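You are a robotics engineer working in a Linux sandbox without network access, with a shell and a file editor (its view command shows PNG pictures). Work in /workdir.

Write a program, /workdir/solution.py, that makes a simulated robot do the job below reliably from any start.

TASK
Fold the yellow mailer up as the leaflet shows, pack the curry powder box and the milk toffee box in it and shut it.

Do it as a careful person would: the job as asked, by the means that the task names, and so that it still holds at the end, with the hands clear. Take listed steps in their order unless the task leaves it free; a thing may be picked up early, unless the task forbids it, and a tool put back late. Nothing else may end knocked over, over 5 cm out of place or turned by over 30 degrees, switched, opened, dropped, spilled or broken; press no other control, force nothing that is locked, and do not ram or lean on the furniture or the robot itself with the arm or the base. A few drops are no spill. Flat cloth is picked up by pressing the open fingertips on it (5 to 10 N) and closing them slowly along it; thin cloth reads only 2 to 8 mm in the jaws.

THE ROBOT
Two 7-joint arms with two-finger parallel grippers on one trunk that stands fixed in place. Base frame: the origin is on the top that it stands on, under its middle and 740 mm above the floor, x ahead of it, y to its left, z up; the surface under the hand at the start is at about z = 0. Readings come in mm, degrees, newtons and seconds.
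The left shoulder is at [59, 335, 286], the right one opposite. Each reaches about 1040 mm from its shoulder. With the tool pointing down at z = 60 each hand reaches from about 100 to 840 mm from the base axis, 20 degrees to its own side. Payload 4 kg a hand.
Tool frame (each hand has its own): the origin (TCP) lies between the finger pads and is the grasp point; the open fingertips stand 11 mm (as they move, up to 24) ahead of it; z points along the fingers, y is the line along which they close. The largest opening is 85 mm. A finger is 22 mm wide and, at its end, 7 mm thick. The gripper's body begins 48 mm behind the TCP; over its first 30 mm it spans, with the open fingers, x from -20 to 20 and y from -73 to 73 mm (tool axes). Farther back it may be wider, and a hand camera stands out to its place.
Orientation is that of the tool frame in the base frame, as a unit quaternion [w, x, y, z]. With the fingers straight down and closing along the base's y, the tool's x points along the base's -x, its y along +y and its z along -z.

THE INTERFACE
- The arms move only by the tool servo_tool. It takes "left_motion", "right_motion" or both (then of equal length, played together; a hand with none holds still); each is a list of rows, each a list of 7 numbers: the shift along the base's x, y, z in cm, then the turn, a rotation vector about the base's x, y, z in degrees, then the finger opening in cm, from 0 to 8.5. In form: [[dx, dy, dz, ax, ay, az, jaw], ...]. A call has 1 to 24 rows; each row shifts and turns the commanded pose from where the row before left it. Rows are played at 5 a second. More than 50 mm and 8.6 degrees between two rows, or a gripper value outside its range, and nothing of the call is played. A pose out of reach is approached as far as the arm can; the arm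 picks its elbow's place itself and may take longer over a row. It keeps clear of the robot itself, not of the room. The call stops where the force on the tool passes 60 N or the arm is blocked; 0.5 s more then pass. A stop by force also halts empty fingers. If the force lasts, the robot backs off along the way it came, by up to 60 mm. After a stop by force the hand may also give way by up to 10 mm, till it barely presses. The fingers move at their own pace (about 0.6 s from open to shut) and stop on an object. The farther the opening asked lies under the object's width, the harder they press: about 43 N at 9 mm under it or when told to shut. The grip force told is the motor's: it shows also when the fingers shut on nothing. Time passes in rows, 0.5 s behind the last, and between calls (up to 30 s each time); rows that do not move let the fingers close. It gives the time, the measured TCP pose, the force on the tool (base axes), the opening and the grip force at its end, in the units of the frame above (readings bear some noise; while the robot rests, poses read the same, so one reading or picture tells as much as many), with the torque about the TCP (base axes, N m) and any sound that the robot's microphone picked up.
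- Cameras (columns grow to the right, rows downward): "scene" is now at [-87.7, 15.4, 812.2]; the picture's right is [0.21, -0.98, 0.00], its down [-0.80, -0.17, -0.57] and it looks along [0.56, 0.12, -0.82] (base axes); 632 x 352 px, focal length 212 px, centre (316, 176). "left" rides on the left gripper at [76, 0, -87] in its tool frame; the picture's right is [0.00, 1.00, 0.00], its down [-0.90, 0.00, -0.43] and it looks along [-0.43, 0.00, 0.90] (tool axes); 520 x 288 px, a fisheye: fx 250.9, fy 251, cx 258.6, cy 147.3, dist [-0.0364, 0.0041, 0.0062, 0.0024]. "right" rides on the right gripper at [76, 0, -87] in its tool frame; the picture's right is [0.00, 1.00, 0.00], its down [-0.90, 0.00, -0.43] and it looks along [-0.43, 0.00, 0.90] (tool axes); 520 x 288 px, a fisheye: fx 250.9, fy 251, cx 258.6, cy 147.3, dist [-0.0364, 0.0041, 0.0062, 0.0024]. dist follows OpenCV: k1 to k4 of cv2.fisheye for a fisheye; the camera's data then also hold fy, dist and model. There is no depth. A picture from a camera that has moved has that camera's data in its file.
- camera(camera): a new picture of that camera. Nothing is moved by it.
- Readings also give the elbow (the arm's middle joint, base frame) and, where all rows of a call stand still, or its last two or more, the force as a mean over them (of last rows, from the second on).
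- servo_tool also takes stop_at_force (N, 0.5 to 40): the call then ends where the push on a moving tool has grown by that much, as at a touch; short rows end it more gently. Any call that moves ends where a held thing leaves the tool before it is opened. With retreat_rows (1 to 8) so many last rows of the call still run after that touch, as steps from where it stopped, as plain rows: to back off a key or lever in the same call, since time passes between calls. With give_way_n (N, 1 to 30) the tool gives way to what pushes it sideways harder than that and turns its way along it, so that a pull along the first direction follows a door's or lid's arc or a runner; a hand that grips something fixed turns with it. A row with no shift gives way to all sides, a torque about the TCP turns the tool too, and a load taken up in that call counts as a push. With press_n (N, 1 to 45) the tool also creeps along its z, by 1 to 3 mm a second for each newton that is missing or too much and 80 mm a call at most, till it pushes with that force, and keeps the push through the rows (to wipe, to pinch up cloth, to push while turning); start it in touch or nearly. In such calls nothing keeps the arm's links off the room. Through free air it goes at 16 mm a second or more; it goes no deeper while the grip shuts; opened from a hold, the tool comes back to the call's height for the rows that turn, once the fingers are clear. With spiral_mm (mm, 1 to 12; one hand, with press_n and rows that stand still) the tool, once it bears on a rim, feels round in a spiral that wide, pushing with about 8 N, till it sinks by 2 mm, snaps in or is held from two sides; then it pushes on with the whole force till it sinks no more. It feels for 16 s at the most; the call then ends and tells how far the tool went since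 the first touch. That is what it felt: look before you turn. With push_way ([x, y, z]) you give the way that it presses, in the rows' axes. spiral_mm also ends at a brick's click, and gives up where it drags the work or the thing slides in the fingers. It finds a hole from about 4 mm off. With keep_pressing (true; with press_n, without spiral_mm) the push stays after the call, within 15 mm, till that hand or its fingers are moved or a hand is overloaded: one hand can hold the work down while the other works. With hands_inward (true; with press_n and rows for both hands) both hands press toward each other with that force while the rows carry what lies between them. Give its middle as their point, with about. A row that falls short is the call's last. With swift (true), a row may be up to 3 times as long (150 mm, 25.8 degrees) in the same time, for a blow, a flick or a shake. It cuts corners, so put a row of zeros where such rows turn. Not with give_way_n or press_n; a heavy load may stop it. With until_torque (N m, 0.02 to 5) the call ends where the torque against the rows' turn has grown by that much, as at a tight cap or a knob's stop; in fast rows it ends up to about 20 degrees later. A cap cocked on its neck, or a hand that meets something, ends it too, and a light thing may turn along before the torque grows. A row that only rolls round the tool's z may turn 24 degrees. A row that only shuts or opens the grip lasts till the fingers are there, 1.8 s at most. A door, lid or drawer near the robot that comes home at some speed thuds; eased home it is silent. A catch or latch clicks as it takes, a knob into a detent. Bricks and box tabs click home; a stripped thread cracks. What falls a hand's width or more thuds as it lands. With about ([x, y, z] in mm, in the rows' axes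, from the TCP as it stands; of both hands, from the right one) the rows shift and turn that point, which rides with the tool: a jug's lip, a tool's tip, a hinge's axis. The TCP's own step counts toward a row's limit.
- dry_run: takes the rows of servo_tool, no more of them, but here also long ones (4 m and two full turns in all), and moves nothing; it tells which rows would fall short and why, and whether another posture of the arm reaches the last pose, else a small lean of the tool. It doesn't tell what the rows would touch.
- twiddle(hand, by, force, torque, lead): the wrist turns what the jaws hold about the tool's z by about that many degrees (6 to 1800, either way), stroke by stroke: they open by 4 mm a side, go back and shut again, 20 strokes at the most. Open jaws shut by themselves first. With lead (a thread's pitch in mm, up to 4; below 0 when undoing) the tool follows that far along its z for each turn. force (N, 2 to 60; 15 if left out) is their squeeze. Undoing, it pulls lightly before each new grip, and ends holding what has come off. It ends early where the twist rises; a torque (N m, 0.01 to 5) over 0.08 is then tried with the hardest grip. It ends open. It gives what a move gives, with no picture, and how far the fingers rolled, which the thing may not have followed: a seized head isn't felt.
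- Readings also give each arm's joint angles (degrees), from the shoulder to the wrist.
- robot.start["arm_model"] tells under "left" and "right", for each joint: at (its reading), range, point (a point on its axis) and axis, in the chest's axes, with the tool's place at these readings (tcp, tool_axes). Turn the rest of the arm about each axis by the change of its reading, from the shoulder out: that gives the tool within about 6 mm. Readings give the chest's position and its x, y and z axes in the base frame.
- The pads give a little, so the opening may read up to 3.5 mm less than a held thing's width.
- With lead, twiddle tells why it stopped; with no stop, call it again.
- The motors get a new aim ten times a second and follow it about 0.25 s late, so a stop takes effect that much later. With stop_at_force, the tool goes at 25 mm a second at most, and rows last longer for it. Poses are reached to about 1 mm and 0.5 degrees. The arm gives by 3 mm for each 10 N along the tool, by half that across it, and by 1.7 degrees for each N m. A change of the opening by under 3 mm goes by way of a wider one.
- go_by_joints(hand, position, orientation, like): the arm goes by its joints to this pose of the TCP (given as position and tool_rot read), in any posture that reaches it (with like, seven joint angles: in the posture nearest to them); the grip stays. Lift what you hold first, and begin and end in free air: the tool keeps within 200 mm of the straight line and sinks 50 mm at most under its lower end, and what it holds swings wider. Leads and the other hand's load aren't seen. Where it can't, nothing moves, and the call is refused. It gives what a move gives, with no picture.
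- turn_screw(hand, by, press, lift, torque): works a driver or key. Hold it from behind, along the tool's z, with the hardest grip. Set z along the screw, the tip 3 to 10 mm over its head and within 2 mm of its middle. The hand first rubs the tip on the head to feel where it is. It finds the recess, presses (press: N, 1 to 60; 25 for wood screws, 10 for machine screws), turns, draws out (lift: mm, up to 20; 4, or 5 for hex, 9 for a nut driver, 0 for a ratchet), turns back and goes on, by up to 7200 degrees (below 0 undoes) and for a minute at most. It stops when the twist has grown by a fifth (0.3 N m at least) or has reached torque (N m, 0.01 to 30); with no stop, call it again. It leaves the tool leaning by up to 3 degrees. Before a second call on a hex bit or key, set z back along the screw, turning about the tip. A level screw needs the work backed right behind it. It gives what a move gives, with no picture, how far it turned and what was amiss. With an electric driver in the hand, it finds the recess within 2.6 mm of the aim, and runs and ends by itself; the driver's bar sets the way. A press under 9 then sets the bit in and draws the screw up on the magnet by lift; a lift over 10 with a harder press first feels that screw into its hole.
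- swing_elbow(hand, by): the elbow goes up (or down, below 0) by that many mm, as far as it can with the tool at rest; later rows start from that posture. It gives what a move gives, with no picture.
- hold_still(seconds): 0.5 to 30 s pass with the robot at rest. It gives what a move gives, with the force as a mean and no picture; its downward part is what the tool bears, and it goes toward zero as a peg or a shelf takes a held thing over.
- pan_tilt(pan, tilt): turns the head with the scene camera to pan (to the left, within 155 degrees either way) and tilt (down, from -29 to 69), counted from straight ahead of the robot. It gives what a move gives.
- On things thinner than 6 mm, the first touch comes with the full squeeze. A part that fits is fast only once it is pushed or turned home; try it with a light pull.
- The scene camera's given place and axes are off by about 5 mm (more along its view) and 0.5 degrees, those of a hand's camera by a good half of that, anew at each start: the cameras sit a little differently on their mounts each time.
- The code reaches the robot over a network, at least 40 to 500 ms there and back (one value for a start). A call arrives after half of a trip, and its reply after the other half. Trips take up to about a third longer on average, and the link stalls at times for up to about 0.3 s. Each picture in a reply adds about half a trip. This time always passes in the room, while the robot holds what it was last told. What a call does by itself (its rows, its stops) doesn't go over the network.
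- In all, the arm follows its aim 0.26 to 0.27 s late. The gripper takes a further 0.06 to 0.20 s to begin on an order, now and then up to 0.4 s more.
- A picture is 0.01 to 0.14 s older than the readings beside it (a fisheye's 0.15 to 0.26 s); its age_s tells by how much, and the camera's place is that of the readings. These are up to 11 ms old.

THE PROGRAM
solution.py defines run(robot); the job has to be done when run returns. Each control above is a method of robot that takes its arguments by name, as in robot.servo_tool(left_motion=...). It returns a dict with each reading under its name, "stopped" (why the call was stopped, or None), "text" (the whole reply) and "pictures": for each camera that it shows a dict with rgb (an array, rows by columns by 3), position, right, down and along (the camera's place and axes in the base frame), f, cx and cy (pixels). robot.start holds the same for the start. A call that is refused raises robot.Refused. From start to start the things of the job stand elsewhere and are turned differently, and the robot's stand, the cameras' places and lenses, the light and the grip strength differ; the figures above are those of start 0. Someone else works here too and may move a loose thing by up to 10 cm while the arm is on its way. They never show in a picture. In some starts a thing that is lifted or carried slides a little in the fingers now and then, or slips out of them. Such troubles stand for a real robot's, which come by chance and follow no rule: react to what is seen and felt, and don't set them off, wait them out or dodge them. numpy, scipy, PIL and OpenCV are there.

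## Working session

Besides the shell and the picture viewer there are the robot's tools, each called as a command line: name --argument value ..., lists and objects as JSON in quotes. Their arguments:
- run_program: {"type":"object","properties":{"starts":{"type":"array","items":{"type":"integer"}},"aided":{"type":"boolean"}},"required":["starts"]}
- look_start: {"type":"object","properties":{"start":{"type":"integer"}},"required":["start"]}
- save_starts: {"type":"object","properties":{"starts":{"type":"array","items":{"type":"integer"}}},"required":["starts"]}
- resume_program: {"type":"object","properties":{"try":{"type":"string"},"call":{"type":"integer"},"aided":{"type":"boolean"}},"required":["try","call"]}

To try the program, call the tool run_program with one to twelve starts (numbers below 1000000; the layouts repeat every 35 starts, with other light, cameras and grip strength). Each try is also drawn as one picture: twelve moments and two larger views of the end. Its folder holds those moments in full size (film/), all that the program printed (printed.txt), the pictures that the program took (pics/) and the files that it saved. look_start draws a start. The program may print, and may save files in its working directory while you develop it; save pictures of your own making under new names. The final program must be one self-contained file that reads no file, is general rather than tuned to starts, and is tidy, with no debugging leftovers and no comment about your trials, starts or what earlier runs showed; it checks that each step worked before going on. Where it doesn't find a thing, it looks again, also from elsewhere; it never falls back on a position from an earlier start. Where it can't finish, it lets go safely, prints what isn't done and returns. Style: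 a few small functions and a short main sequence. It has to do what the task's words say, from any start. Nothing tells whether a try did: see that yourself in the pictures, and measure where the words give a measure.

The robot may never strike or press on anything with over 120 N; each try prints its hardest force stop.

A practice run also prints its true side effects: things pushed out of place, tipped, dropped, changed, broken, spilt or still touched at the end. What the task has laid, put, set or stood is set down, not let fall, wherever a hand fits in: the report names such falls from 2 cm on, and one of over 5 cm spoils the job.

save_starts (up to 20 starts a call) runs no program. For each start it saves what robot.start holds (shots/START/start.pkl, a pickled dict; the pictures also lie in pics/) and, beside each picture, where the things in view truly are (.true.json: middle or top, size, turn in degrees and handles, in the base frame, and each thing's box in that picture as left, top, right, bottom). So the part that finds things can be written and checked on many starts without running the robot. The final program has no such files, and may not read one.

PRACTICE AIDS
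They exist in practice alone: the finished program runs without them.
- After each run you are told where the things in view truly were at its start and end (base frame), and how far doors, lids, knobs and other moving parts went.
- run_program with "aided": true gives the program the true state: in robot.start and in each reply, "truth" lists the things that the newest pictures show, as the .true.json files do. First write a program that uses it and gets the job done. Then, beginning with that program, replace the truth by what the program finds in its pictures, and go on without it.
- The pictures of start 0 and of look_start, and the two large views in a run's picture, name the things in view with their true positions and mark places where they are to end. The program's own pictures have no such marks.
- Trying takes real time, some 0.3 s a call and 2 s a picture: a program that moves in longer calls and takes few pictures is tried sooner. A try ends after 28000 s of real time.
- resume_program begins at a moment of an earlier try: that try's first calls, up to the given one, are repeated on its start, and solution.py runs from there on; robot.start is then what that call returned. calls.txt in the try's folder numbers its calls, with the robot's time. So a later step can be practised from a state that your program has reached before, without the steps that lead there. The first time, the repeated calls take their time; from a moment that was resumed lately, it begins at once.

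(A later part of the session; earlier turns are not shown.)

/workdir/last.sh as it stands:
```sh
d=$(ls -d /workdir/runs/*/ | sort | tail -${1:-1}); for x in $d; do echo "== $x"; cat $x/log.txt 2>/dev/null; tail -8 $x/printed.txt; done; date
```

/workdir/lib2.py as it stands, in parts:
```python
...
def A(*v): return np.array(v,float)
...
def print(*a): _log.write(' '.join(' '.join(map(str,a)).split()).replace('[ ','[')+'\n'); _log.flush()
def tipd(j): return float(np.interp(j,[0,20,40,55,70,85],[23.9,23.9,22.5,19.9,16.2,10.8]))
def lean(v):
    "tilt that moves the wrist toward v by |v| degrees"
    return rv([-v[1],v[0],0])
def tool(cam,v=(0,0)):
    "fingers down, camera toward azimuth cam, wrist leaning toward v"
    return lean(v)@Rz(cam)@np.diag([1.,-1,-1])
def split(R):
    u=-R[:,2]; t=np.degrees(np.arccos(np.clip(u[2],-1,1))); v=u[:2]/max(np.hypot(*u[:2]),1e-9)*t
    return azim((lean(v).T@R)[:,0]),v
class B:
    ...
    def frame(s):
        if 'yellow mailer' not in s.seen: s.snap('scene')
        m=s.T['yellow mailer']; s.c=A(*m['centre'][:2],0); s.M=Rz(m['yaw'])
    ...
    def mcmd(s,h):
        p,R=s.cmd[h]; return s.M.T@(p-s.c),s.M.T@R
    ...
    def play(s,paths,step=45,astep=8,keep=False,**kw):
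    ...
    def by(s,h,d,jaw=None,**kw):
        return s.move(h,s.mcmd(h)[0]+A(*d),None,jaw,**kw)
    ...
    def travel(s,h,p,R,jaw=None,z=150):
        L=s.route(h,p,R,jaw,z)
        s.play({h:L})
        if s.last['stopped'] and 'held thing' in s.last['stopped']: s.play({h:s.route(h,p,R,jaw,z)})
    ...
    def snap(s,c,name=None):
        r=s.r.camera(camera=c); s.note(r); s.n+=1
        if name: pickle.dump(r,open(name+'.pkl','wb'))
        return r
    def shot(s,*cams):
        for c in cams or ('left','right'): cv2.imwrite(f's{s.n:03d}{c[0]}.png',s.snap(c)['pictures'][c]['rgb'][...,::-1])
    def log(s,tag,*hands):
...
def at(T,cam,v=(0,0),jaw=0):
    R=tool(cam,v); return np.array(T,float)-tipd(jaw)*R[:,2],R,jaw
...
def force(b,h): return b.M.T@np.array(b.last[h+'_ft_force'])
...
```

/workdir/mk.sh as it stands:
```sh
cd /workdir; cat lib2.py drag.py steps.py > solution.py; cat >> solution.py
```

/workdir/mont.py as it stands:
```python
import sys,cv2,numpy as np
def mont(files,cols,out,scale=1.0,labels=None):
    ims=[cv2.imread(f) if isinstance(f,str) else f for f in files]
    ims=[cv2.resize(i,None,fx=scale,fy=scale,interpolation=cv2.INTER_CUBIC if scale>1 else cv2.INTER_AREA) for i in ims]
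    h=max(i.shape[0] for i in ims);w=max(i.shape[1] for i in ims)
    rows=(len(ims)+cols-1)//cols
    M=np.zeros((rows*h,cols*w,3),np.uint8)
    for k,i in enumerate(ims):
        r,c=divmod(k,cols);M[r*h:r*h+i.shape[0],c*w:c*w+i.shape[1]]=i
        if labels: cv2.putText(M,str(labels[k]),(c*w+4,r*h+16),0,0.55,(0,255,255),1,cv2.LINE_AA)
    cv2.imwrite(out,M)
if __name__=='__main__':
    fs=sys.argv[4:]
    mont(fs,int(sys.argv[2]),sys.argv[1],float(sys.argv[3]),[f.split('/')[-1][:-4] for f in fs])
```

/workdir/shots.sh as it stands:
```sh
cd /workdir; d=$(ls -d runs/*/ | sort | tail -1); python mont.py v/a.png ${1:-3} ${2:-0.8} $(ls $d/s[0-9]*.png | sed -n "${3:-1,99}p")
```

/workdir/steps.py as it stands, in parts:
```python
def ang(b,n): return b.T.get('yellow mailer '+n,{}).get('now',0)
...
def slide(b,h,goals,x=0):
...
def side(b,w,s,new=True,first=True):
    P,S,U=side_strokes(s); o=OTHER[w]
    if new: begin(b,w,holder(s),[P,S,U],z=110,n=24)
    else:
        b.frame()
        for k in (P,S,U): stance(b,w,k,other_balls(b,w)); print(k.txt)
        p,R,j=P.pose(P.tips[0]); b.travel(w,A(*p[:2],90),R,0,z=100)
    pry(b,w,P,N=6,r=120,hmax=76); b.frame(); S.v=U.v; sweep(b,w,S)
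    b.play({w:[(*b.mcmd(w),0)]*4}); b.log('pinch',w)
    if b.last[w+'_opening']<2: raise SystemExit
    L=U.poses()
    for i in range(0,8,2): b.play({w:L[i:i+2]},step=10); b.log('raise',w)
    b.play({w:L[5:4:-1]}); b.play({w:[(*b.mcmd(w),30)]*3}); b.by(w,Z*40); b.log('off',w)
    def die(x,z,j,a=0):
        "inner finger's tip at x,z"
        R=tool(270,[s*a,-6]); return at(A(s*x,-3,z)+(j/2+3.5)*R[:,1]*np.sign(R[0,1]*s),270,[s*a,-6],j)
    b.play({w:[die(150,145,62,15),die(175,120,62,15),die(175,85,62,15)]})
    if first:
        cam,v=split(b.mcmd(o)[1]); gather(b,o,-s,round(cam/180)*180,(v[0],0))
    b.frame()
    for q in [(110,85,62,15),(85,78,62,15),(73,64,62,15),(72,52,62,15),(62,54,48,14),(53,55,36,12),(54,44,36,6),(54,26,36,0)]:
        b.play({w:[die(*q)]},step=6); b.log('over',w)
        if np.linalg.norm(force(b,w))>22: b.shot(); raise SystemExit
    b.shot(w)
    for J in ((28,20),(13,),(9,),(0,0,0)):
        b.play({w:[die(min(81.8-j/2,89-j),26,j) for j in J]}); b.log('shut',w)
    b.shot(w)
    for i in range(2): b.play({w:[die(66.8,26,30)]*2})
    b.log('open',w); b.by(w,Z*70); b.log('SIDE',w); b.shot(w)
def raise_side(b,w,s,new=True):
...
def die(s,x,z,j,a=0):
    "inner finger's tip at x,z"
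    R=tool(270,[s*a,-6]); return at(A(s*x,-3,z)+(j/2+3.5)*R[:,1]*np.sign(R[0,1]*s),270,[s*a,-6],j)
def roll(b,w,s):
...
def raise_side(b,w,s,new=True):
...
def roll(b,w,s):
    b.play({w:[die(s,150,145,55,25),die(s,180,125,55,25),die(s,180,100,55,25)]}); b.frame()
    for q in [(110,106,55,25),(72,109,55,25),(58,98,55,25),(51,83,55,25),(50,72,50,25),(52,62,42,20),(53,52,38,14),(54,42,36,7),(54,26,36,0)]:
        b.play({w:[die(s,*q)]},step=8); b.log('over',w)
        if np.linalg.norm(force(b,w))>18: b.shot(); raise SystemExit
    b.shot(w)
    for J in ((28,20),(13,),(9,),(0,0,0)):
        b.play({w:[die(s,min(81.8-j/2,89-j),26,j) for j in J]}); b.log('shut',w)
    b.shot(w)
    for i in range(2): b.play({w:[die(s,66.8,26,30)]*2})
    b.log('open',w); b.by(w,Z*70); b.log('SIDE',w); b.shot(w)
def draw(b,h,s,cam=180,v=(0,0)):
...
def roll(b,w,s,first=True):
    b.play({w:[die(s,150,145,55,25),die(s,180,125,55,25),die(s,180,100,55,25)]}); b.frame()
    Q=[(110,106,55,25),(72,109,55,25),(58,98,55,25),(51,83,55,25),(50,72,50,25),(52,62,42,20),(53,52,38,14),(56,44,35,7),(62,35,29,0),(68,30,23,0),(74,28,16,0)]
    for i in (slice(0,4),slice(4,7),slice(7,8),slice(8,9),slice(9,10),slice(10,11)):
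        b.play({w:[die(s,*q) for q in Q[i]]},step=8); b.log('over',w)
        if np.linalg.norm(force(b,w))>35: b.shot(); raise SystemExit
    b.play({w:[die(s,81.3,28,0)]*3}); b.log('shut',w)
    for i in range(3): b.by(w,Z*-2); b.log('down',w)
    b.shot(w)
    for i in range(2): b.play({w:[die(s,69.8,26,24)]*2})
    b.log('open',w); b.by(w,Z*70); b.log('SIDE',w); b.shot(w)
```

```bash
cd /workdir && ./last.sh | cut -c1-150 | grep -v " up L\[-2\|^st"| head -60; ./shots.sh 3 0.8 2>/dev/null
```

```text
== /workdir/runs/056_start12/
1 START | F=58 rfe=81 rbe=77 B=52 lbe=79 lfe=79
6 land R[88 1 63] f[0 0 1] j85.4 | Lid=14
7 draw R[88 1 55] f[0 0 4] j29.5 | B=78 Lid=8 F=76
8 up R[89 2 82] f[0 -1 -1] j30.1 | Lid=12 B=68
11 astride R[91 1 17] f[-1 0 1] j35.8 |
12 pinch R[89 1 15] f[1 -1 -1] j3.1 | rbe=81 F=75 | m[-2.9 -0.9 3. ] yaw-108 tilt1
13 down R[87 1 15] f[1 1 5] j3.1 | ro=2 | m[-4.8 -1.5 4. ] yaw-107 tilt2
14 down R[86 1 15] f[3 -1 11] j3.1 | | m[-5.7 -1.9 4. ] yaw-107 tilt2
15 down R[86 1 15] f[4 0 14] j3.1 | | m[-5.7 -1.9 4. ] yaw-107 tilt2
16 braced R[86 2 14] f[6 0 19] j3.1 | | m[-5.7 -1.9 4. ] yaw-107 tilt2
22 touch L[-233 -25 0] f[1 0 3] | rbe=79 F=78 B=70 | m[-1.9 -0.6 5. ] yaw-107 tilt2
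31 edge L[-216 -25 0] f[-5 0 2] | rfe=95 rbe=94 li=-2 ro=5 lt=-2 lo=-4 | m[9.5 -0.2 9. ] yaw-107 tilt5
38 up L[-198 -25 37] f[-5 -1 2] | li=8 ro=5 lt=8 F=81 B=74 | m[22.1 -0.6 9. ] yaw-107 tilt5
39 up L[-193 -25 41] f[-5 -1 2] | li=14 lt=14 | m[22.1 -0.6 7. ] yaw-107 tilt3
40 up L[-188 -25 44] f[-5 -1 2] | li=17 ro=3 lt=21 | m[22.1 -0.6 6. ] yaw-107 tilt3
41 up L[-182 -25 48] f[-2 0 1] | rfe=108 lt=29 lo=0 | m[22.1 -0.6 6. ] yaw-107 tilt3
42 rel L[-213 -24 52] f[-1 0 0] | ro=6 li=5 lt=10 | m[18.2 -4.9 12. ] yaw-103 tilt7
45 scoop L[-186 -4 15] f[0 1 1] j50.9 | li=3 rfe=104 rbe=102 lt=7 lo=-3 F=79 B=72 | m[-1.5 -2.4 11. ] yaw-102 tilt6
46 scoop L[-167 -5 35] f[0 0 0] j50.9 | li=7 lt=14 lo=3 | m[-1.5 -2.4 11. ] yaw-101 tilt6
47 pinch L[-165 -6 31] f[1 2 1] j3.3 | li=26 lt=31 rfe=97 rbe=94 ro=3 F=77 B=69 | m[-7.3 -3.7 6. ] yaw-101 tilt3
48 raise L[-162 -6 41] f[-2 3 0] j3.6 | li=24 lo=12 | m[-7.1 -4.7 7. ] yaw-101 tilt4
49 raise L[-139 -5 71] f[-2 2 1] j3.4 | li=15 lt=23 rfe=102 rbe=99 lo=39 | m[-3. -4.8 8. ] yaw-101 tilt4
50 raise L[-109 -5 86] f[-2 4 1] j3.6 | li=7 lt=14 lo=70 lfe=83 | m[-3. -4.8 7. ] yaw-101 tilt3
51 raise L[-91 -4 88] f[0 3 1] j3.3 | li=4 lt=9 lo=85 lbe=87 lfe=88 B=71 | m[-3. -4.8 7. ] yaw-102 tilt3
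54 RAISED L[-107 -5 127] f[2 -1 0] j29.9 | li=11 ro=6 lt=15 lo=58 lbe=80 lfe=80 | m[-4.9 -5.2 11. ] yaw-100 tilt6
56 over L[-78 -1 70] f[-3 0 2] j55.8 | lt=43 rfe=100 rbe=96 li=22 lo=95 ro=2 lfe=117 lbe=104 | m[1. 0.2 5. ] yaw-100 tilt2
57 over L[-72 -1 49] f[1 0 11] j40.7 | lt=65 li=56 rfe=98 rbe=94 lfe=108 ro=1 lbe=106
58 over L[-75 0 41] f[0 0 1] j35.5 | lt=63 li=74 lo=89 rfe=97 rbe=92 lfe=90 lbe=91 B=69
59 over L[-80 -3 35] f[1 0 1] j29.2 | li=86 rfe=95 rbe=90 lbe=89 | m[-3. -0.5 2. ] yaw-99
>> stopped in row 1 (left hand): the held thing left the tool; the commanded pose is now the measured one
STOP stopped in row 1 (left hand): the held thing left the tool; the commanded pose is now the measured o
60 over L[-83 -3 32] f[0 0 2] j23.5 | lt=60 li=98 rfe=93 rbe=88 | m[-3.9 -0.7 2. ] yaw-99
61 over L[-86 -2 29] f[-4 2 3] j19.2 | lt=57 li=107 rfe=91 rbe=86 | m[-6.1 -0.1 2. ] yaw-100
62 shut L[-88 -2 29] f[-5 1 3] j9.1 | li=123 lo=90 rfe=94 rbe=90 | m[-3. -0.5 2. ] yaw-99
63 down L[-88 -2 29] f[-5 0 7] j9.1 | | m[-3. -0.5 2. ] yaw-99
64 down L[-88 -2 29] f[-4 -1 11] j9.1 | | m[-3. -0.5 2. ] yaw-99
65 down L[-88 -2 29] f[-3 -1 18] j9.1 | | m[-3. -0.5 2. ] yaw-99
68 open L[-85 -3 27] f[0 0 2] j24.6 | li=114 lt=44 rfe=89 rbe=84 | m[-8.1 -0.4 2. ] yaw-100 tilt1
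69 SIDE L[-84 -3 95] f[0 -1 1] j24.2 | li=70 ro=3 lt=34 lfe=80 lo=51 lbe=80 | m[-7.6 2.7 7. ] yaw-102 tilt3
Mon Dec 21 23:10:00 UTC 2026
```

```bash
cd /workdir && cat >> steps.py <<'E'
def brace(b,h,s,z0=16):
    "pinch the ends of both ears of side s and press them down"
    b.frame(); P=lambda z,j,x=84:at([s*x,1,z],270,(0,-4),j)
    b.travel(h,*P(85,36,91),z=0); b.play({h:[P(z0,36,91)]}); b.log('astride',h); b.play({h:[P(z0,15,87)]+[P(z0,1.8)]*4}); b.log('pinch',h); print('grip',b.last[h+'_grip_force'])
    for z in (12,8,4,1,-2): b.play({h:[P(z,1.8)]}); b.log('down',h)
    b.play({h:[(*b.mcmd(h),0)]*2}); b.log('braced',h); b.shot(h)
E
cat > run2.txt <<'E'
def run(robot):
    b=B(robot); b.jaw={'left':0,'right':0}; b.snap('scene'); b.frame(); b.log('START')
    raise_side(b,'left',-1,False); b.by('right',Z*5); b.by('right',Z*90); draw(b,'right',1,round(split(b.mcmd('right')[1])[0]/180)*180); brace(b,'right',1); roll(b,'left',-1)
E
./mk.sh < run2.txt
```

```text
(no output)
```

resume_program --try "048_start12" --call 166 --aided true

```text
start 12: the program ran to its end; ended at 401 s after 56 calls; force stops 0; side effects: parcel is still touched; parcel right front ear is still touched; parcel right back ear is still touched; parcel right side is still touched; parcel left side is still touched; parcel left roll is still touched; picture: runs/057_start12/film.png
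truly, at the start (base frame, mm): yellow mailer middle [466.0, 427.0, 2.0], turned -174.0 degrees; curry powder box middle [843.0, 416.0, 9.0], turned 21.0 degrees; yellow mailer inside top [466.0, 423.0, 3.0], turned -174.0 degrees; milk toffee box middle [213.0, 219.0, 9.0], turned -95.0 degrees; leaflet middle [530.0, 46.0, 133.0], turned 180.0 degrees; yellow mailer front wall middle [457.0, 509.0, 2.0], turned to 0.0 degrees (shut 90.0, open 0.0); yellow mailer right front ear middle [350.0, 496.0, 2.0], turned to -0.0 degrees (shut 90.0, open 0.0); yellow mailer right outer wall middle [348.0, 414.0, 2.0], turned to -0.0 degrees (shut 90.0, open 0.0); yellow mailer right wall top middle [314.0, 411.0, 2.0], turned to -0.0 degrees (shut 90.0, open 0.0); yellow mailer back wall middle [475.0, 346.0, 2.0], turned to -0.0 degrees (shut 90.0, open 0.0); yellow mailer right back ear middle [368.0, 336.0, 2.0], turned to 0.0 degrees (shut 90.0, open 0.0); yellow mailer right inner wall middle [281.0, 407.0, 2.0], turned to -0.0 degrees (shut 90.0, open 0.0); yellow mailer left front ear middle [564.0, 519.0, 2.0], turned to -0.0 degrees (shut 90.0, open 0.0); yellow mailer left outer wall middle [584.0, 440.0, 2.0], turned to -0.0 degrees (shut 90.0, open 0.0); yellow mailer left back ear middle [581.0, 359.0, 2.0], turned to 0.0 degrees (shut 90.0, open 0.0); yellow mailer left wall top middle [618.0, 444.0, 2.0], turned to -0.0 degrees (shut 90.0, open 0.0)
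truly, at the end (base frame, mm): yellow mailer middle [361.0, 361.0, 1.0], turned -110.0 degrees; curry powder box middle [843.0, 416.0, 9.0], turned 21.0 degrees; yellow mailer inside top [365.0, 359.0, 3.0], turned -110.0 degrees; milk toffee box middle [201.0, -59.0, 9.0], turned -95.0 degrees; yellow mailer left wall top middle [396.0, 458.0, 64.0], turned to 11.7 degrees (shut 90.0, open 0.0); yellow mailer left inner wall middle [391.0, 444.0, 93.0], turned to 31.6 degrees (shut 90.0, open 0.0); yellow mailer right front ear middle [304.0, 290.0, 31.0], turned to 87.0 degrees (shut 90.0, open 0.0); yellow mailer right back ear middle [364.0, 268.0, 34.0], turned to 87.3 degrees (shut 90.0, open 0.0); yellow mailer right outer wall middle [320.0, 249.0, 2.0], turned to 0.0 degrees (shut 90.0, open 0.0); yellow mailer left outer wall middle [394.0, 451.0, 31.0], turned to 76.2 degrees (shut 90.0, open 0.0); yellow mailer left front ear middle [362.0, 452.0, 31.0], turned to 88.0 degrees (shut 90.0, open 0.0); yellow mailer left back ear middle [423.0, 430.0, 34.0], turned to 86.0 degrees (shut 90.0, open 0.0); yellow mailer right wall top middle [309.0, 217.0, 2.0], turned to 0.6 degrees (shut 90.0, open 0.0); yellow mailer left lid wing middle [450.0, 434.0, 111.0], turned to 0.2 degrees (shut 90.0, open 0.0); yellow mailer right inner wall middle [298.0, 186.0, 2.0], turned to -0.1 degrees (shut 90.0, open 0.0); yellow mailer front wall middle [312.0, 379.0, 32.0], turned to 88.4 degrees (shut 90.0, open 0.0)
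truly, parts that move: yellow mailer front wall turns from 90 (shut) to 0 (open) degrees: 0 at the start, 0 to 88.4 on the way, 88.4 at the end; yellow mailer right front ear turns from 90 (shut) to 0 (open) degrees: -0 at the start, -0 to 88.5 on the way, 87 at the end; yellow mailer right outer wall turns from 90 (shut) to 0 (open) degrees: -0 at the start, -0 to 0.2 on the way, 0 at the end; yellow mailer right wall top turns from 90 (shut) to 0 (open) degrees: -0 at the start, -0 to 0.7 on the way, 0.6 at the end; yellow mailer back wall turns from 90 (shut) to 0 (open) degrees: -0 at the start, -0 to 80.3 on the way, 80.3 at the end; yellow mailer right back ear turns from 90 (shut) to 0 (open) degrees: 0 at the start, 0 to 89.1 on the way, 87.3 at the end; yellow mailer right inner wall turns from 90 (shut) to 0 (open) degrees: -0 at the start, -0.1 to -0 on the way, -0.1 at the end; yellow mailer left front ear turns from 90 (shut) to 0 (open) degrees: -0 at the start, -0 to 88.7 on the way, 88 at the end
```

```bash
cd /workdir && ./last.sh | cut -c1-150 | grep -v " up L\[-2\|^st"| sed -n '/RAISED/,$p'| head -60; ./shots.sh 3 0.8 2>/dev/null
```

```text
32 RAISED L[-106 -4 126] f[0 0 0] j30.0 | li=18 lt=4 lfe=79 lbe=79 lo=41 | m[-2.2 0.3 2. ] yaw-109
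36 land R[89 1 63] f[0 0 2] j85.2 | | m[0. 0. 2.] yaw-109 tilt1
37 draw R[89 3 55] f[0 -1 5] j28.5 | rbe=79 Lid=9 B=78 F=76
38 up R[89 2 82] f[0 0 -1] j29.1 | rbe=77 Lid=12
41 astride R[91 3 16] f[0 0 1] j35.9 | B=68
42 pinch R[83 0 15] f[0 0 1] j3.2 | rfe=84 rbe=85 F=74 | m[-6.3 -0.1 2. ] yaw-110
grip 30.7
43 down R[83 0 16] f[0 -2 3] j3.2 | | m[-5.4 0.3 2. ] yaw-110
44 down R[82 0 16] f[2 -1 9] j2.7 | | m[-5.4 0.3 2. ] yaw-110
45 down R[81 0 16] f[2 -2 14] j2.7 | rfe=87 rbe=88 | m[-5.4 0.3 2. ] yaw-110
46 down R[80 0 16] f[1 -1 18] j2.7 | | m[-5.4 0.3 2. ] yaw-110
47 down R[82 1 3] f[0 -1 24] j3.0 | F=88 B=80 lfe=83 | m[-5.1 -0.7 2. ] yaw-110
48 braced R[82 1 3] f[1 -1 23] j3.0 | | m[-5.1 -0.7 2. ] yaw-110
51 over L[-82 -1 70] f[-1 0 0] j55.2 | lo=73 lfe=88 lbe=85
52 over L[-81 -1 55] f[-6 1 20] j40.7 | lt=1 li=28 lo=79
53 over L[-83 -1 52] f[-7 -1 24] j39.8 | lt=4 li=32
54 over L[-90 0 50] f[-10 -2 36] j36.9 | lt=12 lo=76
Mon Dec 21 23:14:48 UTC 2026
```

```bash
cd /workdir && sed -i 's/b.play({w:\[die(s,150,145,55,25),die(s,180,125,55,25),die(s,180,100,55,25)\]}); b.frame()/b.frame(); b.play({w:[die(s,150,145,55,25),die(s,190,120,55,25),die(s,190,75,55,25)]})/; s/Q=\[(110,106,55,25),(72,109,55,25),(58,98,55,25),(51,83,55,25),(50,72,50,25),(52,62,42,20),(53,52,38,14),(56,44,35,7),(62,35,29,0)/b.play({w:[die(s,145,80,55,25)]},step=15); Q=[(108,98,55,25),(72,107,55,25),(58,98,55,25),(51,83,55,25),(50,72,50,25),(52,62,42,20),(53,52,38,14),(56,44,35,7),(62,35,29,0)/' steps.py; ./mk.sh < run2.txt
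```

```text
(no output)
```

resume_program --try "048_start12" --call 166 --aided true

```text
start 12: the program ran to its end; ended at 419 s after 67 calls; force stops 0; side effects: parcel is still touched; parcel right front ear is still touched; parcel right back ear is still touched; parcel right side is still touched; picture: runs/058_start12/film.png
truly, at the start (base frame, mm): yellow mailer middle [466.0, 427.0, 2.0], turned -174.0 degrees; curry powder box middle [843.0, 416.0, 9.0], turned 21.0 degrees; yellow mailer inside top [466.0, 423.0, 3.0], turned -174.0 degrees; milk toffee box middle [213.0, 219.0, 9.0], turned -95.0 degrees; leaflet middle [530.0, 46.0, 133.0], turned 180.0 degrees; yellow mailer front wall middle [457.0, 509.0, 2.0], turned to 0.0 degrees (shut 90.0, open 0.0); yellow mailer right front ear middle [350.0, 496.0, 2.0], turned to -0.0 degrees (shut 90.0, open 0.0); yellow mailer right outer wall middle [348.0, 414.0, 2.0], turned to -0.0 degrees (shut 90.0, open 0.0); yellow mailer right wall top middle [314.0, 411.0, 2.0], turned to -0.0 degrees (shut 90.0, open 0.0); yellow mailer back wall middle [475.0, 346.0, 2.0], turned to -0.0 degrees (shut 90.0, open 0.0); yellow mailer right back ear middle [368.0, 336.0, 2.0], turned to 0.0 degrees (shut 90.0, open 0.0); yellow mailer right inner wall middle [281.0, 407.0, 2.0], turned to -0.0 degrees (shut 90.0, open 0.0); yellow mailer left front ear middle [564.0, 519.0, 2.0], turned to -0.0 degrees (shut 90.0, open 0.0); yellow mailer left outer wall middle [584.0, 440.0, 2.0], turned to -0.0 degrees (shut 90.0, open 0.0); yellow mailer left back ear middle [581.0, 359.0, 2.0], turned to 0.0 degrees (shut 90.0, open 0.0); yellow mailer left wall top middle [618.0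, 444.0, 2.0], turned to -0.0 degrees (shut 90.0, open 0.0)
truly, at the end (base frame, mm): yellow mailer middle [360.0, 359.0, 2.0], turned -109.0 degrees; curry powder box middle [843.0, 416.0, 9.0], turned 21.0 degrees; yellow mailer inside top [364.0, 358.0, 3.0], turned -109.0 degrees; milk toffee box middle [201.0, -59.0, 9.0], turned -95.0 degrees; yellow mailer right front ear middle [304.0, 288.0, 31.0], turned to 87.8 degrees (shut 90.0, open 0.0); yellow mailer right back ear middle [363.0, 268.0, 33.0], turned to 88.3 degrees (shut 90.0, open 0.0); yellow mailer right outer wall middle [321.0, 247.0, 2.0], turned to 0.3 degrees (shut 90.0, open 0.0); yellow mailer left inner wall middle [393.0, 454.0, 69.0], turned to 74.7 degrees (shut 90.0, open 0.0); yellow mailer left lid wing middle [444.0, 435.0, 113.0], turned to 0.2 degrees (shut 90.0, open 0.0); yellow mailer right wall top middle [310.0, 215.0, 2.0], turned to 0.6 degrees (shut 90.0, open 0.0); yellow mailer left wall top middle [402.0, 479.0, 54.0], turned to 30.0 degrees (shut 90.0, open 0.0); yellow mailer left front ear middle [361.0, 451.0, 32.0], turned to 84.9 degrees (shut 90.0, open 0.0); yellow mailer left back ear middle [421.0, 432.0, 34.0], turned to 80.5 degrees (shut 90.0, open 0.0); yellow mailer left outer wall middle [396.0, 461.0, 26.0], turned to 51.4 degrees (shut 90.0, open 0.0); yellow mailer right lid wing middle [379.0, 247.0, 112.0], turned to -0.7 degrees (shut 90.0, open 0.0); yellow mailer front wall middle [311.0, 377.0, 32.0], turned to 88.2 degrees (shut 90.0, open 0.0)
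truly, parts that move: yellow mailer front wall turns from 90 (shut) to 0 (open) degrees: 0 at the start, 0 to 88.3 on the way, 88.2 at the end; yellow mailer right front ear turns from 90 (shut) to 0 (open) degrees: -0 at the start, -0 to 91.3 on the way, 87.8 at the end; yellow mailer right outer wall turns from 90 (shut) to 0 (open) degrees: -0 at the start, -0 to 0.3 on the way, 0.3 at the end; yellow mailer right wall top turns from 90 (shut) to 0 (open) degrees: -0 at the start, -0 to 0.7 on the way, 0.6 at the end; yellow mailer back wall turns from 90 (shut) to 0 (open) degrees: -0 at the start, -0 to 82.4 on the way, 82.4 at the end; yellow mailer right back ear turns from 90 (shut) to 0 (open) degrees: 0 at the start, 0 to 91.8 on the way, 88.3 at the end; yellow mailer right inner wall turns from 90 (shut) to 0 (open) degrees: -0 at the start, -0.1 to -0 on the way, -0.1 at the end; yellow mailer left front ear turns from 90 (shut) to 0 (open) degrees: -0 at the start, -0 to 90.3 on the way, 84.9 at the end
```

```bash
cd /workdir && ./last.sh | cut -c1-150 | grep -v " up L\[-2\|^st"| sed -n '/astride/,$p'| head -60; ./shots.sh 3 0.8 2>/dev/null
```

```text
42 astride R[92 2 16] f[-1 0 0] j35.9 | B=68
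43 pinch R[84 0 17] f[0 0 3] j3.3 | rfe=86 rbe=86 F=74 | m[-4.1 -0.3 2. ] yaw-109
grip 31.2
44 down R[83 0 17] f[0 -2 8] j2.9 | | m[-4.1 -0.3 2. ] yaw-109
45 down R[82 0 17] f[1 0 12] j2.9 | rfe=89 rbe=89 | m[-4.1 -0.3 2. ] yaw-109
46 down R[80 0 17] f[2 -1 16] j2.9 | rfe=90 rbe=91 | m[-4.1 -0.3 2. ] yaw-109
47 down R[79 0 16] f[0 -1 18] j3.2 | | m[-4.1 -0.3 2. ] yaw-109
48 down R[82 0 3] f[1 -1 25] j3.2 | rfe=88 rbe=88 F=88 B=82 lfe=82 | m[-4.1 -0.3 2. ] yaw-109
49 braced R[82 0 3] f[1 -2 24] j3.2 | | m[-4.1 -0.3 2. ] yaw-109
53 over L[-79 -3 71] f[0 0 2] j55.4 | lt=14 li=56 lo=90 lfe=90 lbe=90
54 over L[-76 -3 47] f[0 1 2] j38.8 | lt=12 li=111 lo=88
55 over L[-76 -2 42] f[2 0 1] j35.1 | lt=10 li=123
56 over L[-79 -3 35] f[4 0 0] j33.2 | li=137 lo=90
57 over L[-82 -3 30] f[1 0 0] j28.6 | lt=24 li=131
58 over L[-81 -3 27] f[8 0 -1] j16.9 | li=129 lt=37
59 shut L[-85 -3 27] f[2 -2 0] j9.0 | li=123 lt=56
60 down L[-85 -3 26] f[3 -1 2] j9.0 |
61 down L[-85 -3 26] f[4 -2 8] j9.0 | li=121 lt=58
62 down L[-85 -3 26] f[6 -2 13] j9.0 |
65 open L[-86 -2 26] f[1 0 0] j24.0 | li=119 lt=50
66 SIDE L[-87 -2 98] f[0 -1 0] j24.0 | li=75 lt=30 lfe=85 lbe=80 lo=51
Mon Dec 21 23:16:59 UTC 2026
```

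```bash
cd /workdir && python - <<'E'
s=open('steps.py').read()
i=s.rindex("    b.play({w:[die(s,81.3,28,0)]*3})")
j=s.index("    b.shot(w)",i)
s=s[:i]+"""    b.play({w:[die(s,77.5,28,8)]*3}); b.log('shut',w); print('grip',b.last[w+'_grip_force'])
    for z in (23,18,13,8): b.play({w:[die(s,77.5,z,8)]}); b.log('down',w)
"""+s[j:]
open('steps.py','w').write(s)
E
./mk.sh < run2.txt
```

```text
(no output)
```

resume_program --try "048_start12" --call 166 --aided true

```text
start 12: the program ran to its end; ended at 418 s after 68 calls; force stops 0; side effects: parcel right front ear is still touched; parcel right side is still touched; picture: runs/059_start12/film.png
truly, at the start (base frame, mm): yellow mailer middle [466.0, 427.0, 2.0], turned -174.0 degrees; curry powder box middle [843.0, 416.0, 9.0], turned 21.0 degrees; yellow mailer inside top [466.0, 423.0, 3.0], turned -174.0 degrees; milk toffee box middle [213.0, 219.0, 9.0], turned -95.0 degrees; leaflet middle [530.0, 46.0, 133.0], turned 180.0 degrees; yellow mailer front wall middle [457.0, 509.0, 2.0], turned to 0.0 degrees (shut 90.0, open 0.0); yellow mailer right front ear middle [350.0, 496.0, 2.0], turned to -0.0 degrees (shut 90.0, open 0.0); yellow mailer right outer wall middle [348.0, 414.0, 2.0], turned to -0.0 degrees (shut 90.0, open 0.0); yellow mailer right wall top middle [314.0, 411.0, 2.0], turned to -0.0 degrees (shut 90.0, open 0.0); yellow mailer back wall middle [475.0, 346.0, 2.0], turned to -0.0 degrees (shut 90.0, open 0.0); yellow mailer right back ear middle [368.0, 336.0, 2.0], turned to 0.0 degrees (shut 90.0, open 0.0); yellow mailer right inner wall middle [281.0, 407.0, 2.0], turned to -0.0 degrees (shut 90.0, open 0.0); yellow mailer left front ear middle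 [564.0, 519.0, 2.0], turned to -0.0 degrees (shut 90.0, open 0.0); yellow mailer left outer wall middle [584.0, 440.0, 2.0], turned to -0.0 degrees (shut 90.0, open 0.0); yellow mailer left back ear middle [581.0, 359.0, 2.0], turned to 0.0 degrees (shut 90.0, open 0.0); yellow mailer left wall top middle [618.0, 444.0, 2.0], turned to -0.0 degrees (shut 90.0, open 0.0)
truly, at the end (base frame, mm): yellow mailer middle [357.0, 363.0, 2.0], turned -106.0 degrees; curry powder box middle [843.0, 416.0, 9.0], turned 21.0 degrees; yellow mailer inside top [361.0, 362.0, 3.0], turned -106.0 degrees; milk toffee box middle [201.0, -59.0, 9.0], turned -95.0 degrees; yellow mailer right front ear middle [305.0, 287.0, 31.0], turned to 84.0 degrees (shut 90.0, open 0.0); yellow mailer right outer wall middle [325.0, 249.0, 2.0], turned to 0.4 degrees (shut 90.0, open 0.0); yellow mailer right back ear middle [374.0, 265.0, 37.0], turned to 77.0 degrees (shut 90.0, open 0.0); yellow mailer left inner wall middle [385.0, 461.0, 70.0], turned to 71.7 degrees (shut 90.0, open 0.0); yellow mailer right wall top middle [315.0, 216.0, 2.0], turned to 0.6 degrees (shut 90.0, open 0.0); yellow mailer left wall top middle [392.0, 486.0, 53.0], turned to 28.8 degrees (shut 90.0, open 0.0); yellow mailer left lid wing middle [468.0, 435.0, 106.0], turned to 0.2 degrees (shut 90.0, open 0.0); yellow mailer left back ear middle [423.0, 437.0, 37.0], turned to 79.4 degrees (shut 90.0, open 0.0); yellow mailer left front ear middle [353.0, 454.0, 31.0], turned to 86.2 degrees (shut 90.0, open 0.0); yellow mailer left outer wall middle [386.0, 467.0, 26.0], turned to 51.4 degrees (shut 90.0, open 0.0); yellow mailer right inner wall middle [306.0, 185.0, 3.0], turned to -0.0 degrees (shut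 90.0, open 0.0); yellow mailer front wall middle [307.0, 377.0, 32.0], turned to 89.8 degrees (shut 90.0, open 0.0)
truly, parts that move: yellow mailer front wall turns from 90 (shut) to 0 (open) degrees: 0 at the start, 0 to 90.3 on the way, 89.8 at the end; yellow mailer right front ear turns from 90 (shut) to 0 (open) degrees: -0 at the start, -0 to 88.4 on the way, 84 at the end; yellow mailer right outer wall turns from 90 (shut) to 0 (open) degrees: -0 at the start, -0 to 0.4 on the way, 0.4 at the end; yellow mailer right wall top turns from 90 (shut) to 0 (open) degrees: -0 at the start, -0 to 0.7 on the way, 0.6 at the end; yellow mailer back wall turns from 90 (shut) to 0 (open) degrees: -0 at the start, -0 to 77.3 on the way, 65.8 at the end; yellow mailer right back ear turns from 90 (shut) to 0 (open) degrees: 0 at the start, 0 to 79.5 on the way, 77 at the end; yellow mailer right inner wall turns from 90 (shut) to 0 (open) degrees: -0 at the start, -0 to -0 on the way, -0 at the end; yellow mailer left front ear turns from 90 (shut) to 0 (open) degrees: -0 at the start, -0 to 91.1 on the way, 86.2 at the end
```

```bash
cd /workdir && ./last.sh | cut -c1-150 | grep -v " up L\[-2\|^st"| sed -n '/braced/,$p'| head -60; ./shots.sh 3 0.8 2>/dev/null
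```

```text
49 braced R[83 3 4] f[0 2 7] j3.3 | lfe=84 | m[-3.5 0.9 2. ] yaw-109
53 over L[-80 -3 72] f[1 1 2] j55.1 | lt=18 li=50 lo=90 lfe=90 lbe=90 F=90
54 over L[-76 -3 46] f[0 0 2] j38.2 | lt=16 li=108 lo=87 lbe=88
55 over L[-76 -3 42] f[2 1 2] j35.1 | li=118
56 over L[-79 -3 35] f[4 -1 2] j29.7 | lt=18 li=130 lo=90 lbe=90
>> stopped in row 1 (left hand): the held thing left the tool; the commanded pose is now the measured one
STOP stopped in row 1 (left hand): the held thing left the tool; the commanded pose is now the measured o
57 over L[-80 -2 31] f[2 0 1] j23.4 | lt=32 li=125
58 over L[-85 -2 29] f[2 -2 2] j18.1 | lt=40 rfe=85 | m[-3.8 -1.3 2. ] yaw-109
59 shut L[-86 -2 29] f[-1 1 2] j12.1 | lt=51 li=123 | m[-1.9 -0.7 2. ] yaw-109
grip 16.9
60 down L[-86 -2 28] f[0 -1 14] j11.3 | lt=53 | m[-1.9 -0.7 2. ] yaw-109
61 down L[-86 -2 24] f[-1 1 15] j11.0 | rfe=86 B=66 | m[-1.9 -0.7 2. ] yaw-109
62 down L[-86 -2 18] f[-1 1 14] j11.0 | lt=55 | m[-1.9 -0.7 2. ] yaw-109
63 down L[-86 -2 13] f[-2 1 13] j10.3 | | m[-1.9 -0.7 2. ] yaw-109
66 open L[-86 -3 26] f[2 0 -1] j23.9 | li=120 lt=44 rfe=84 | m[-4.4 -2.6 2. ] yaw-107
67 SIDE L[-86 -3 96] f[0 0 1] j23.5 | li=72 lt=29 lbe=79 lfe=86 lo=51 | m[-3.4 -5.4 2. ] yaw-106
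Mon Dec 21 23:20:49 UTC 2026
```

```bash
cd /workdir && ./last.sh | cut -c1-150 | sed -n '/RAISED/,/braced/p'; python -c "
import cv2,numpy as np,glob
L=[]
for f in ['runs/058_start12/s049r.png','runs/059_start12/s049r.png']:
    a=cv2.imread(f)[100:288,140:380]; a=cv2.resize(a,None,fx=2.6,fy=2.6,interpolation=cv2.INTER_CUBIC); L.append((255*(a/255.)**0.6).astype('uint8'))
cv2.imwrite('v/b.png',np.hstack(L))
"
```

```text
33 RAISED L[-107 -4 127] f[1 0 0] j30.1 | li=17 lt=4 lfe=79 lbe=79 lo=42 | m[-2.2 0.3 2. ] yaw-109
37 land R[90 3 63] f[0 -1 0] j85.3 |
38 draw R[88 2 55] f[1 -1 5] j30.0 | rbe=80 Lid=10 B=77 F=77
39 up R[91 2 80] f[0 0 -1] j30.4 | rbe=77 Lid=12
42 astride R[92 3 16] f[0 0 0] j36.5 | F=75 B=68
43 pinch R[83 0 16] f[0 0 0] j3.3 | rfe=88 | m[-3.5 0.9 2. ] yaw-109
grip 30.7
44 down R[84 1 15] f[-1 -1 3] j3.3 | | m[-3.5 0.9 2. ] yaw-109
45 down R[83 2 13] f[-1 -1 5] j3.3 | F=78 | m[-3.5 0.9 2. ] yaw-109
46 down R[83 2 10] f[-1 2 6] j3.3 | F=82 | m[-3.5 0.9 2. ] yaw-109
47 down R[83 3 7] f[-1 2 8] j3.3 | F=86 | m[-3.5 0.9 2. ] yaw-109
48 down R[83 3 5] f[0 2 7] j3.3 | F=88 lfe=82 | m[-3.5 0.9 2. ] yaw-109
49 braced R[83 3 4] f[0 2 7] j3.3 | lfe=84 | m[-3.5 0.9 2. ] yaw-109
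```

View /workdir/v/b.png

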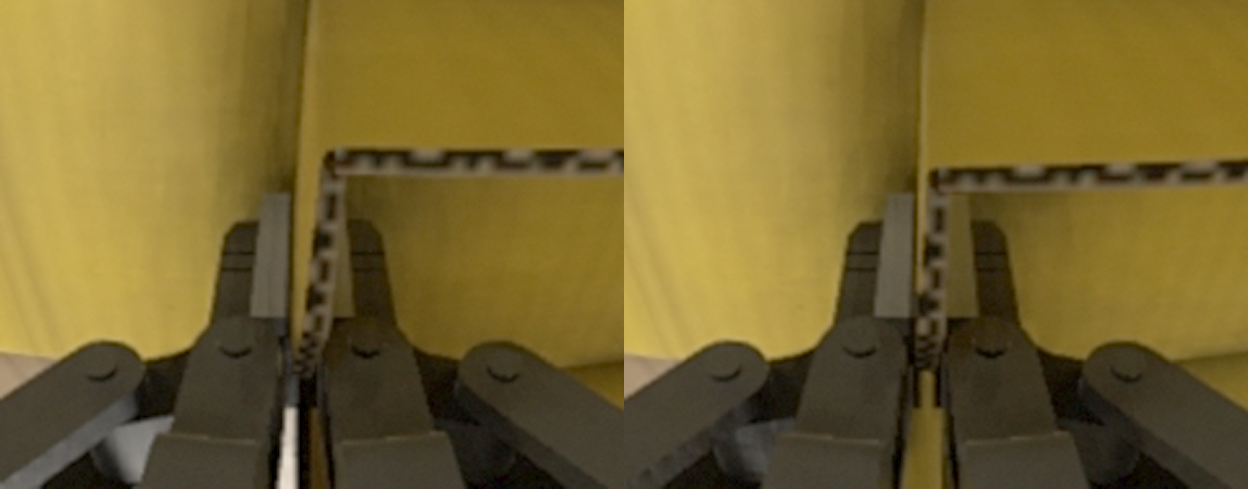

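```bash
cd /workdir && cat >> steps.py <<'E'
def brace(b,h,s,z0=17):
    "pinch the ends of both ears of side s and press them down"
    for y in (2,3.5,1,5):
        b.frame(); P=lambda z,j,x=84:at([s*x,y,z],270,(0,-2),j)
        b.travel(h,*P(85,36,91),z=0); b.play({h:[P(z0,36,91)]}); b.log('astride',h); b.play({h:[P(z0,15,87)]+[P(z0,1.8)]*4}); b.log('pinch',h)
        for z in (8,1,-2): b.play({h:[P(z,1.8)]},step=4); b.log('down',h)
        b.play({h:[(*b.mcmd(h),0)]*2}); b.snap('scene'); b.log('braced',h)
        if min(ang(b,'front wall'),ang(b,'back wall'))>79: break
        b.play({h:[(*b.mcmd(h),36)]*3}); b.by(h,Z*30)
E
./mk.sh < run2.txt
```

```text
(no output)
```

resume_program --try "048_start12" --call 166 --aided true

```text
start 12: the program ran to its end; ended at 418 s after 66 calls; force stops 0; side effects: parcel is still touched; parcel right front ear is still touched; parcel lid is still touched; parcel right dust is still touched; parcel right back ear is still touched; parcel right side is still touched; picture: runs/060_start12/film.png
truly, at the start (base frame, mm): yellow mailer middle [466.0, 427.0, 2.0], turned -174.0 degrees; curry powder box middle [843.0, 416.0, 9.0], turned 21.0 degrees; yellow mailer inside top [466.0, 423.0, 3.0], turned -174.0 degrees; milk toffee box middle [213.0, 219.0, 9.0], turned -95.0 degrees; leaflet middle [530.0, 46.0, 133.0], turned 180.0 degrees; yellow mailer front wall middle [457.0, 509.0, 2.0], turned to 0.0 degrees (shut 90.0, open 0.0); yellow mailer right front ear middle [350.0, 496.0, 2.0], turned to -0.0 degrees (shut 90.0, open 0.0); yellow mailer right outer wall middle [348.0, 414.0, 2.0], turned to -0.0 degrees (shut 90.0, open 0.0); yellow mailer right wall top middle [314.0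, 411.0, 2.0], turned to -0.0 degrees (shut 90.0, open 0.0); yellow mailer back wall middle [475.0, 346.0, 2.0], turned to -0.0 degrees (shut 90.0, open 0.0); yellow mailer right back ear middle [368.0, 336.0, 2.0], turned to 0.0 degrees (shut 90.0, open 0.0); yellow mailer right inner wall middle [281.0, 407.0, 2.0], turned to -0.0 degrees (shut 90.0, open 0.0); yellow mailer left front ear middle [564.0, 519.0, 2.0], turned to -0.0 degrees (shut 90.0, open 0.0); yellow mailer left outer wall middle [584.0, 440.0, 2.0], turned to -0.0 degrees (shut 90.0, open 0.0); yellow mailer left back ear middle [581.0, 359.0, 2.0], turned to 0.0 degrees (shut 90.0, open 0.0); yellow mailer left wall top middle [618.0, 444.0, 2.0], turned to -0.0 degrees (shut 90.0, open 0.0)
truly, at the end (base frame, mm): yellow mailer middle [362.0, 361.0, 2.0], turned -110.0 degrees; curry powder box middle [843.0, 416.0, 9.0], turned 21.0 degrees; yellow mailer inside top [366.0, 359.0, 4.0], turned -110.0 degrees; milk toffee box middle [201.0, -59.0, 9.0], turned -95.0 degrees; yellow mailer right back ear middle [363.0, 269.0, 33.0], turned to 86.8 degrees (shut 90.0, open 0.0); yellow mailer right front ear middle [306.0, 289.0, 30.0], turned to 86.6 degrees (shut 90.0, open 0.0); yellow mailer right outer wall middle [322.0, 249.0, 2.0], turned to 0.5 degrees (shut 90.0, open 0.0); yellow mailer left inner wall middle [396.0, 454.0, 69.0], turned to 74.7 degrees (shut 90.0, open 0.0); yellow mailer left lid wing middle [447.0, 435.0, 113.0], turned to 0.2 degrees (shut 90.0, open 0.0); yellow mailer right wall top middle [311.0, 217.0, 2.0], turned to 0.6 degrees (shut 90.0, open 0.0); yellow mailer left wall top middle [405.0, 480.0, 54.0], turned to 30.1 degrees (shut 90.0, open 0.0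); yellow mailer left front ear middle [365.0, 451.0, 31.0], turned to 87.1 degrees (shut 90.0, open 0.0); yellow mailer left back ear middle [423.0, 433.0, 34.0], turned to 81.5 degrees (shut 90.0, open 0.0); yellow mailer left outer wall middle [399.0, 462.0, 27.0], turned to 51.5 degrees (shut 90.0, open 0.0); yellow mailer right lid wing middle [380.0, 248.0, 112.0], turned to -0.8 degrees (shut 90.0, open 0.0); yellow mailer right inner wall middle [299.0, 186.0, 2.0], turned to -0.0 degrees (shut 90.0, open 0.0)
truly, parts that move: yellow mailer front wall turns from 90 (shut) to 0 (open) degrees: 0 at the start, 0 to 91.2 on the way, 91.2 at the end; yellow mailer right front ear turns from 90 (shut) to 0 (open) degrees: -0 at the start, -0 to 91 on the way, 86.6 at the end; yellow mailer right outer wall turns from 90 (shut) to 0 (open) degrees: -0 at the start, -0 to 0.5 on the way, 0.5 at the end; yellow mailer right wall top turns from 90 (shut) to 0 (open) degrees: -0 at the start, -0 to 0.7 on the way, 0.6 at the end; yellow mailer back wall turns from 90 (shut) to 0 (open) degrees: -0 at the start, -0 to 83.8 on the way, 83.8 at the end; yellow mailer right back ear turns from 90 (shut) to 0 (open) degrees: 0 at the start, 0 to 91.3 on the way, 86.8 at the end; yellow mailer right inner wall turns from 90 (shut) to 0 (open) degrees: -0 at the start, -0 to -0 on the way, -0 at the end; yellow mailer left front ear turns from 90 (shut) to 0 (open) degrees: -0 at the start, -0 to 90.2 on the way, 87.1 at the end
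```

```bash
cd /workdir && ./last.sh | cut -c1-150 | grep -v " up L\[-2\|^st"| sed -n '/astride/,$p'| head -60; ./shots.sh 3 0.8 2>/dev/null
```

```text
42 astride R[92 4 18] f[0 0 0] j36.3 | B=68 F=75
43 pinch R[83 1 17] f[0 0 -1] j3.4 | rfe=84 rbe=85 | m[-6.3 -0.1 2. ] yaw-110
44 down R[81 1 17] f[1 -1 14] j2.9 | rfe=88 rbe=88 | m[-6.3 -0.1 2. ] yaw-110
45 down R[78 1 15] f[-1 -3 18] j3.2 | rfe=91 rbe=91 | m[-6.3 -0.1 2. ] yaw-110
46 down R[82 2 3] f[3 -2 24] j3.2 | rfe=86 rbe=87 B=84 F=91 lfe=86 | m[-6.3 -0.1 2. ] yaw-110
48 braced R[82 2 3] f[1 -1 25] j3.2 | | m[-6.3 -0.1 2. ] yaw-110
51 over L[-80 -2 69] f[-2 1 2] j55.0 | lt=18 li=55 lo=90 lfe=90 lbe=90
52 over L[-76 -3 45] f[0 0 2] j38.5 | lt=16 li=109 lo=88
53 over L[-76 -2 42] f[2 1 1] j36.1 | lt=14 li=120 lo=86
54 over L[-79 -3 35] f[3 0 0] j29.1 | li=136 lo=90
55 over L[-81 -3 31] f[4 0 3] j23.6 | lt=27 li=133
56 over L[-82 -3 28] f[5 0 2] j16.5 | lt=39 li=128
57 shut L[-83 -2 28] f[2 -1 0] j11.5 | lt=50 li=125
grip 14.2
58 down L[-84 -3 27] f[4 -2 10] j9.9 | lt=55 li=123
59 down L[-85 -1 21] f[4 -1 7] j9.2 | li=120 lt=59
60 down L[-85 -1 17] f[5 1 7] j9.2 |
61 down L[-85 -2 11] f[3 1 8] j9.2 |
64 open L[-85 -3 26] f[1 0 0] j24.1 | lt=48
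65 SIDE L[-86 -2 96] f[0 0 1] j24.1 | li=75 lt=30 lfe=87 lbe=82 lo=52
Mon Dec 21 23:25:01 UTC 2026
```

```bash
cd /workdir && cat >> steps.py <<'E'
def roll(b,w,s,wig=0):
    b.frame(); b.play({w:[die(s,150,145,55,25),die(s,190,120,55,25),die(s,190,75,55,25)]})
    b.play({w:[die(s,145,80,55,25)]},step=15); Q=[(108,98,55,25),(72,107,55,25),(58,98,55,25),(51,83,55,25),(50,72,50,25),(52,62,42,20),(53,52,38,14),(56,44,35,7),(62,35,29,0),(68,30,23,0),(74,28,16,0)]
    for i in (slice(0,4),slice(4,7),slice(7,9),slice(9,11)):
        b.play({w:[die(s,*q) for q in Q[i]]},step=8); b.log('over',w)
        if np.linalg.norm(force(b,w))>35: b.shot(); raise SystemExit
    P=lambda y,z,a,j,x=85:at([s*x,y,z],270,(0,-a),j)
    b.play({w:[P(10,28,20,14),P(28,26,34,14)]}); b.log('tilt',w)
    b.play({w:[P(28,26,34,10.5)]*2}); b.log('shut',w)
    b.by(w,Z*-20,stop_at_force=10,step=4); b.log('palm',w)
    for n in (15,25,40): b.play({w:[(*b.mcmd(w),None)]*5},press_n=n,push_way=-Z); b.log('press',w)
    for i in range(wig):
        p,R=b.mcmd(w); b.play({w:[(p+X*d,R,None) for d in (3,-3,3,-3,3,-3,0)]},press_n=40,push_way=-Z); b.log('wiggle',w)
    b.shot(w); b.by(w,Z*5); b.log('ease',w)
    b.play({w:[P(28,26,34,24)]*3}); b.log('open',w); b.by(w,[0,-40,70]); b.log('SIDE',w); b.shot(w)
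E
cat > run2.txt <<'E'
def run(robot):
    b=B(robot); b.jaw={'left':0,'right':0}; b.snap('scene'); b.frame(); b.log('START')
    b.by('right',Z*5); b.by('right',Z*90); b.by('left',Z*30); slide(b,'left',[A(415,365,-108)],-20)
    raise_side(b,'left',-1); b.by('right',Z*5); b.by('right',Z*90); draw(b,'right',1,round(split(b.mcmd('right')[1])[0]/180)*180); brace(b,'right',1); roll(b,'left',-1)
E
./mk.sh < run2.txt
```

```text
(no output)
```

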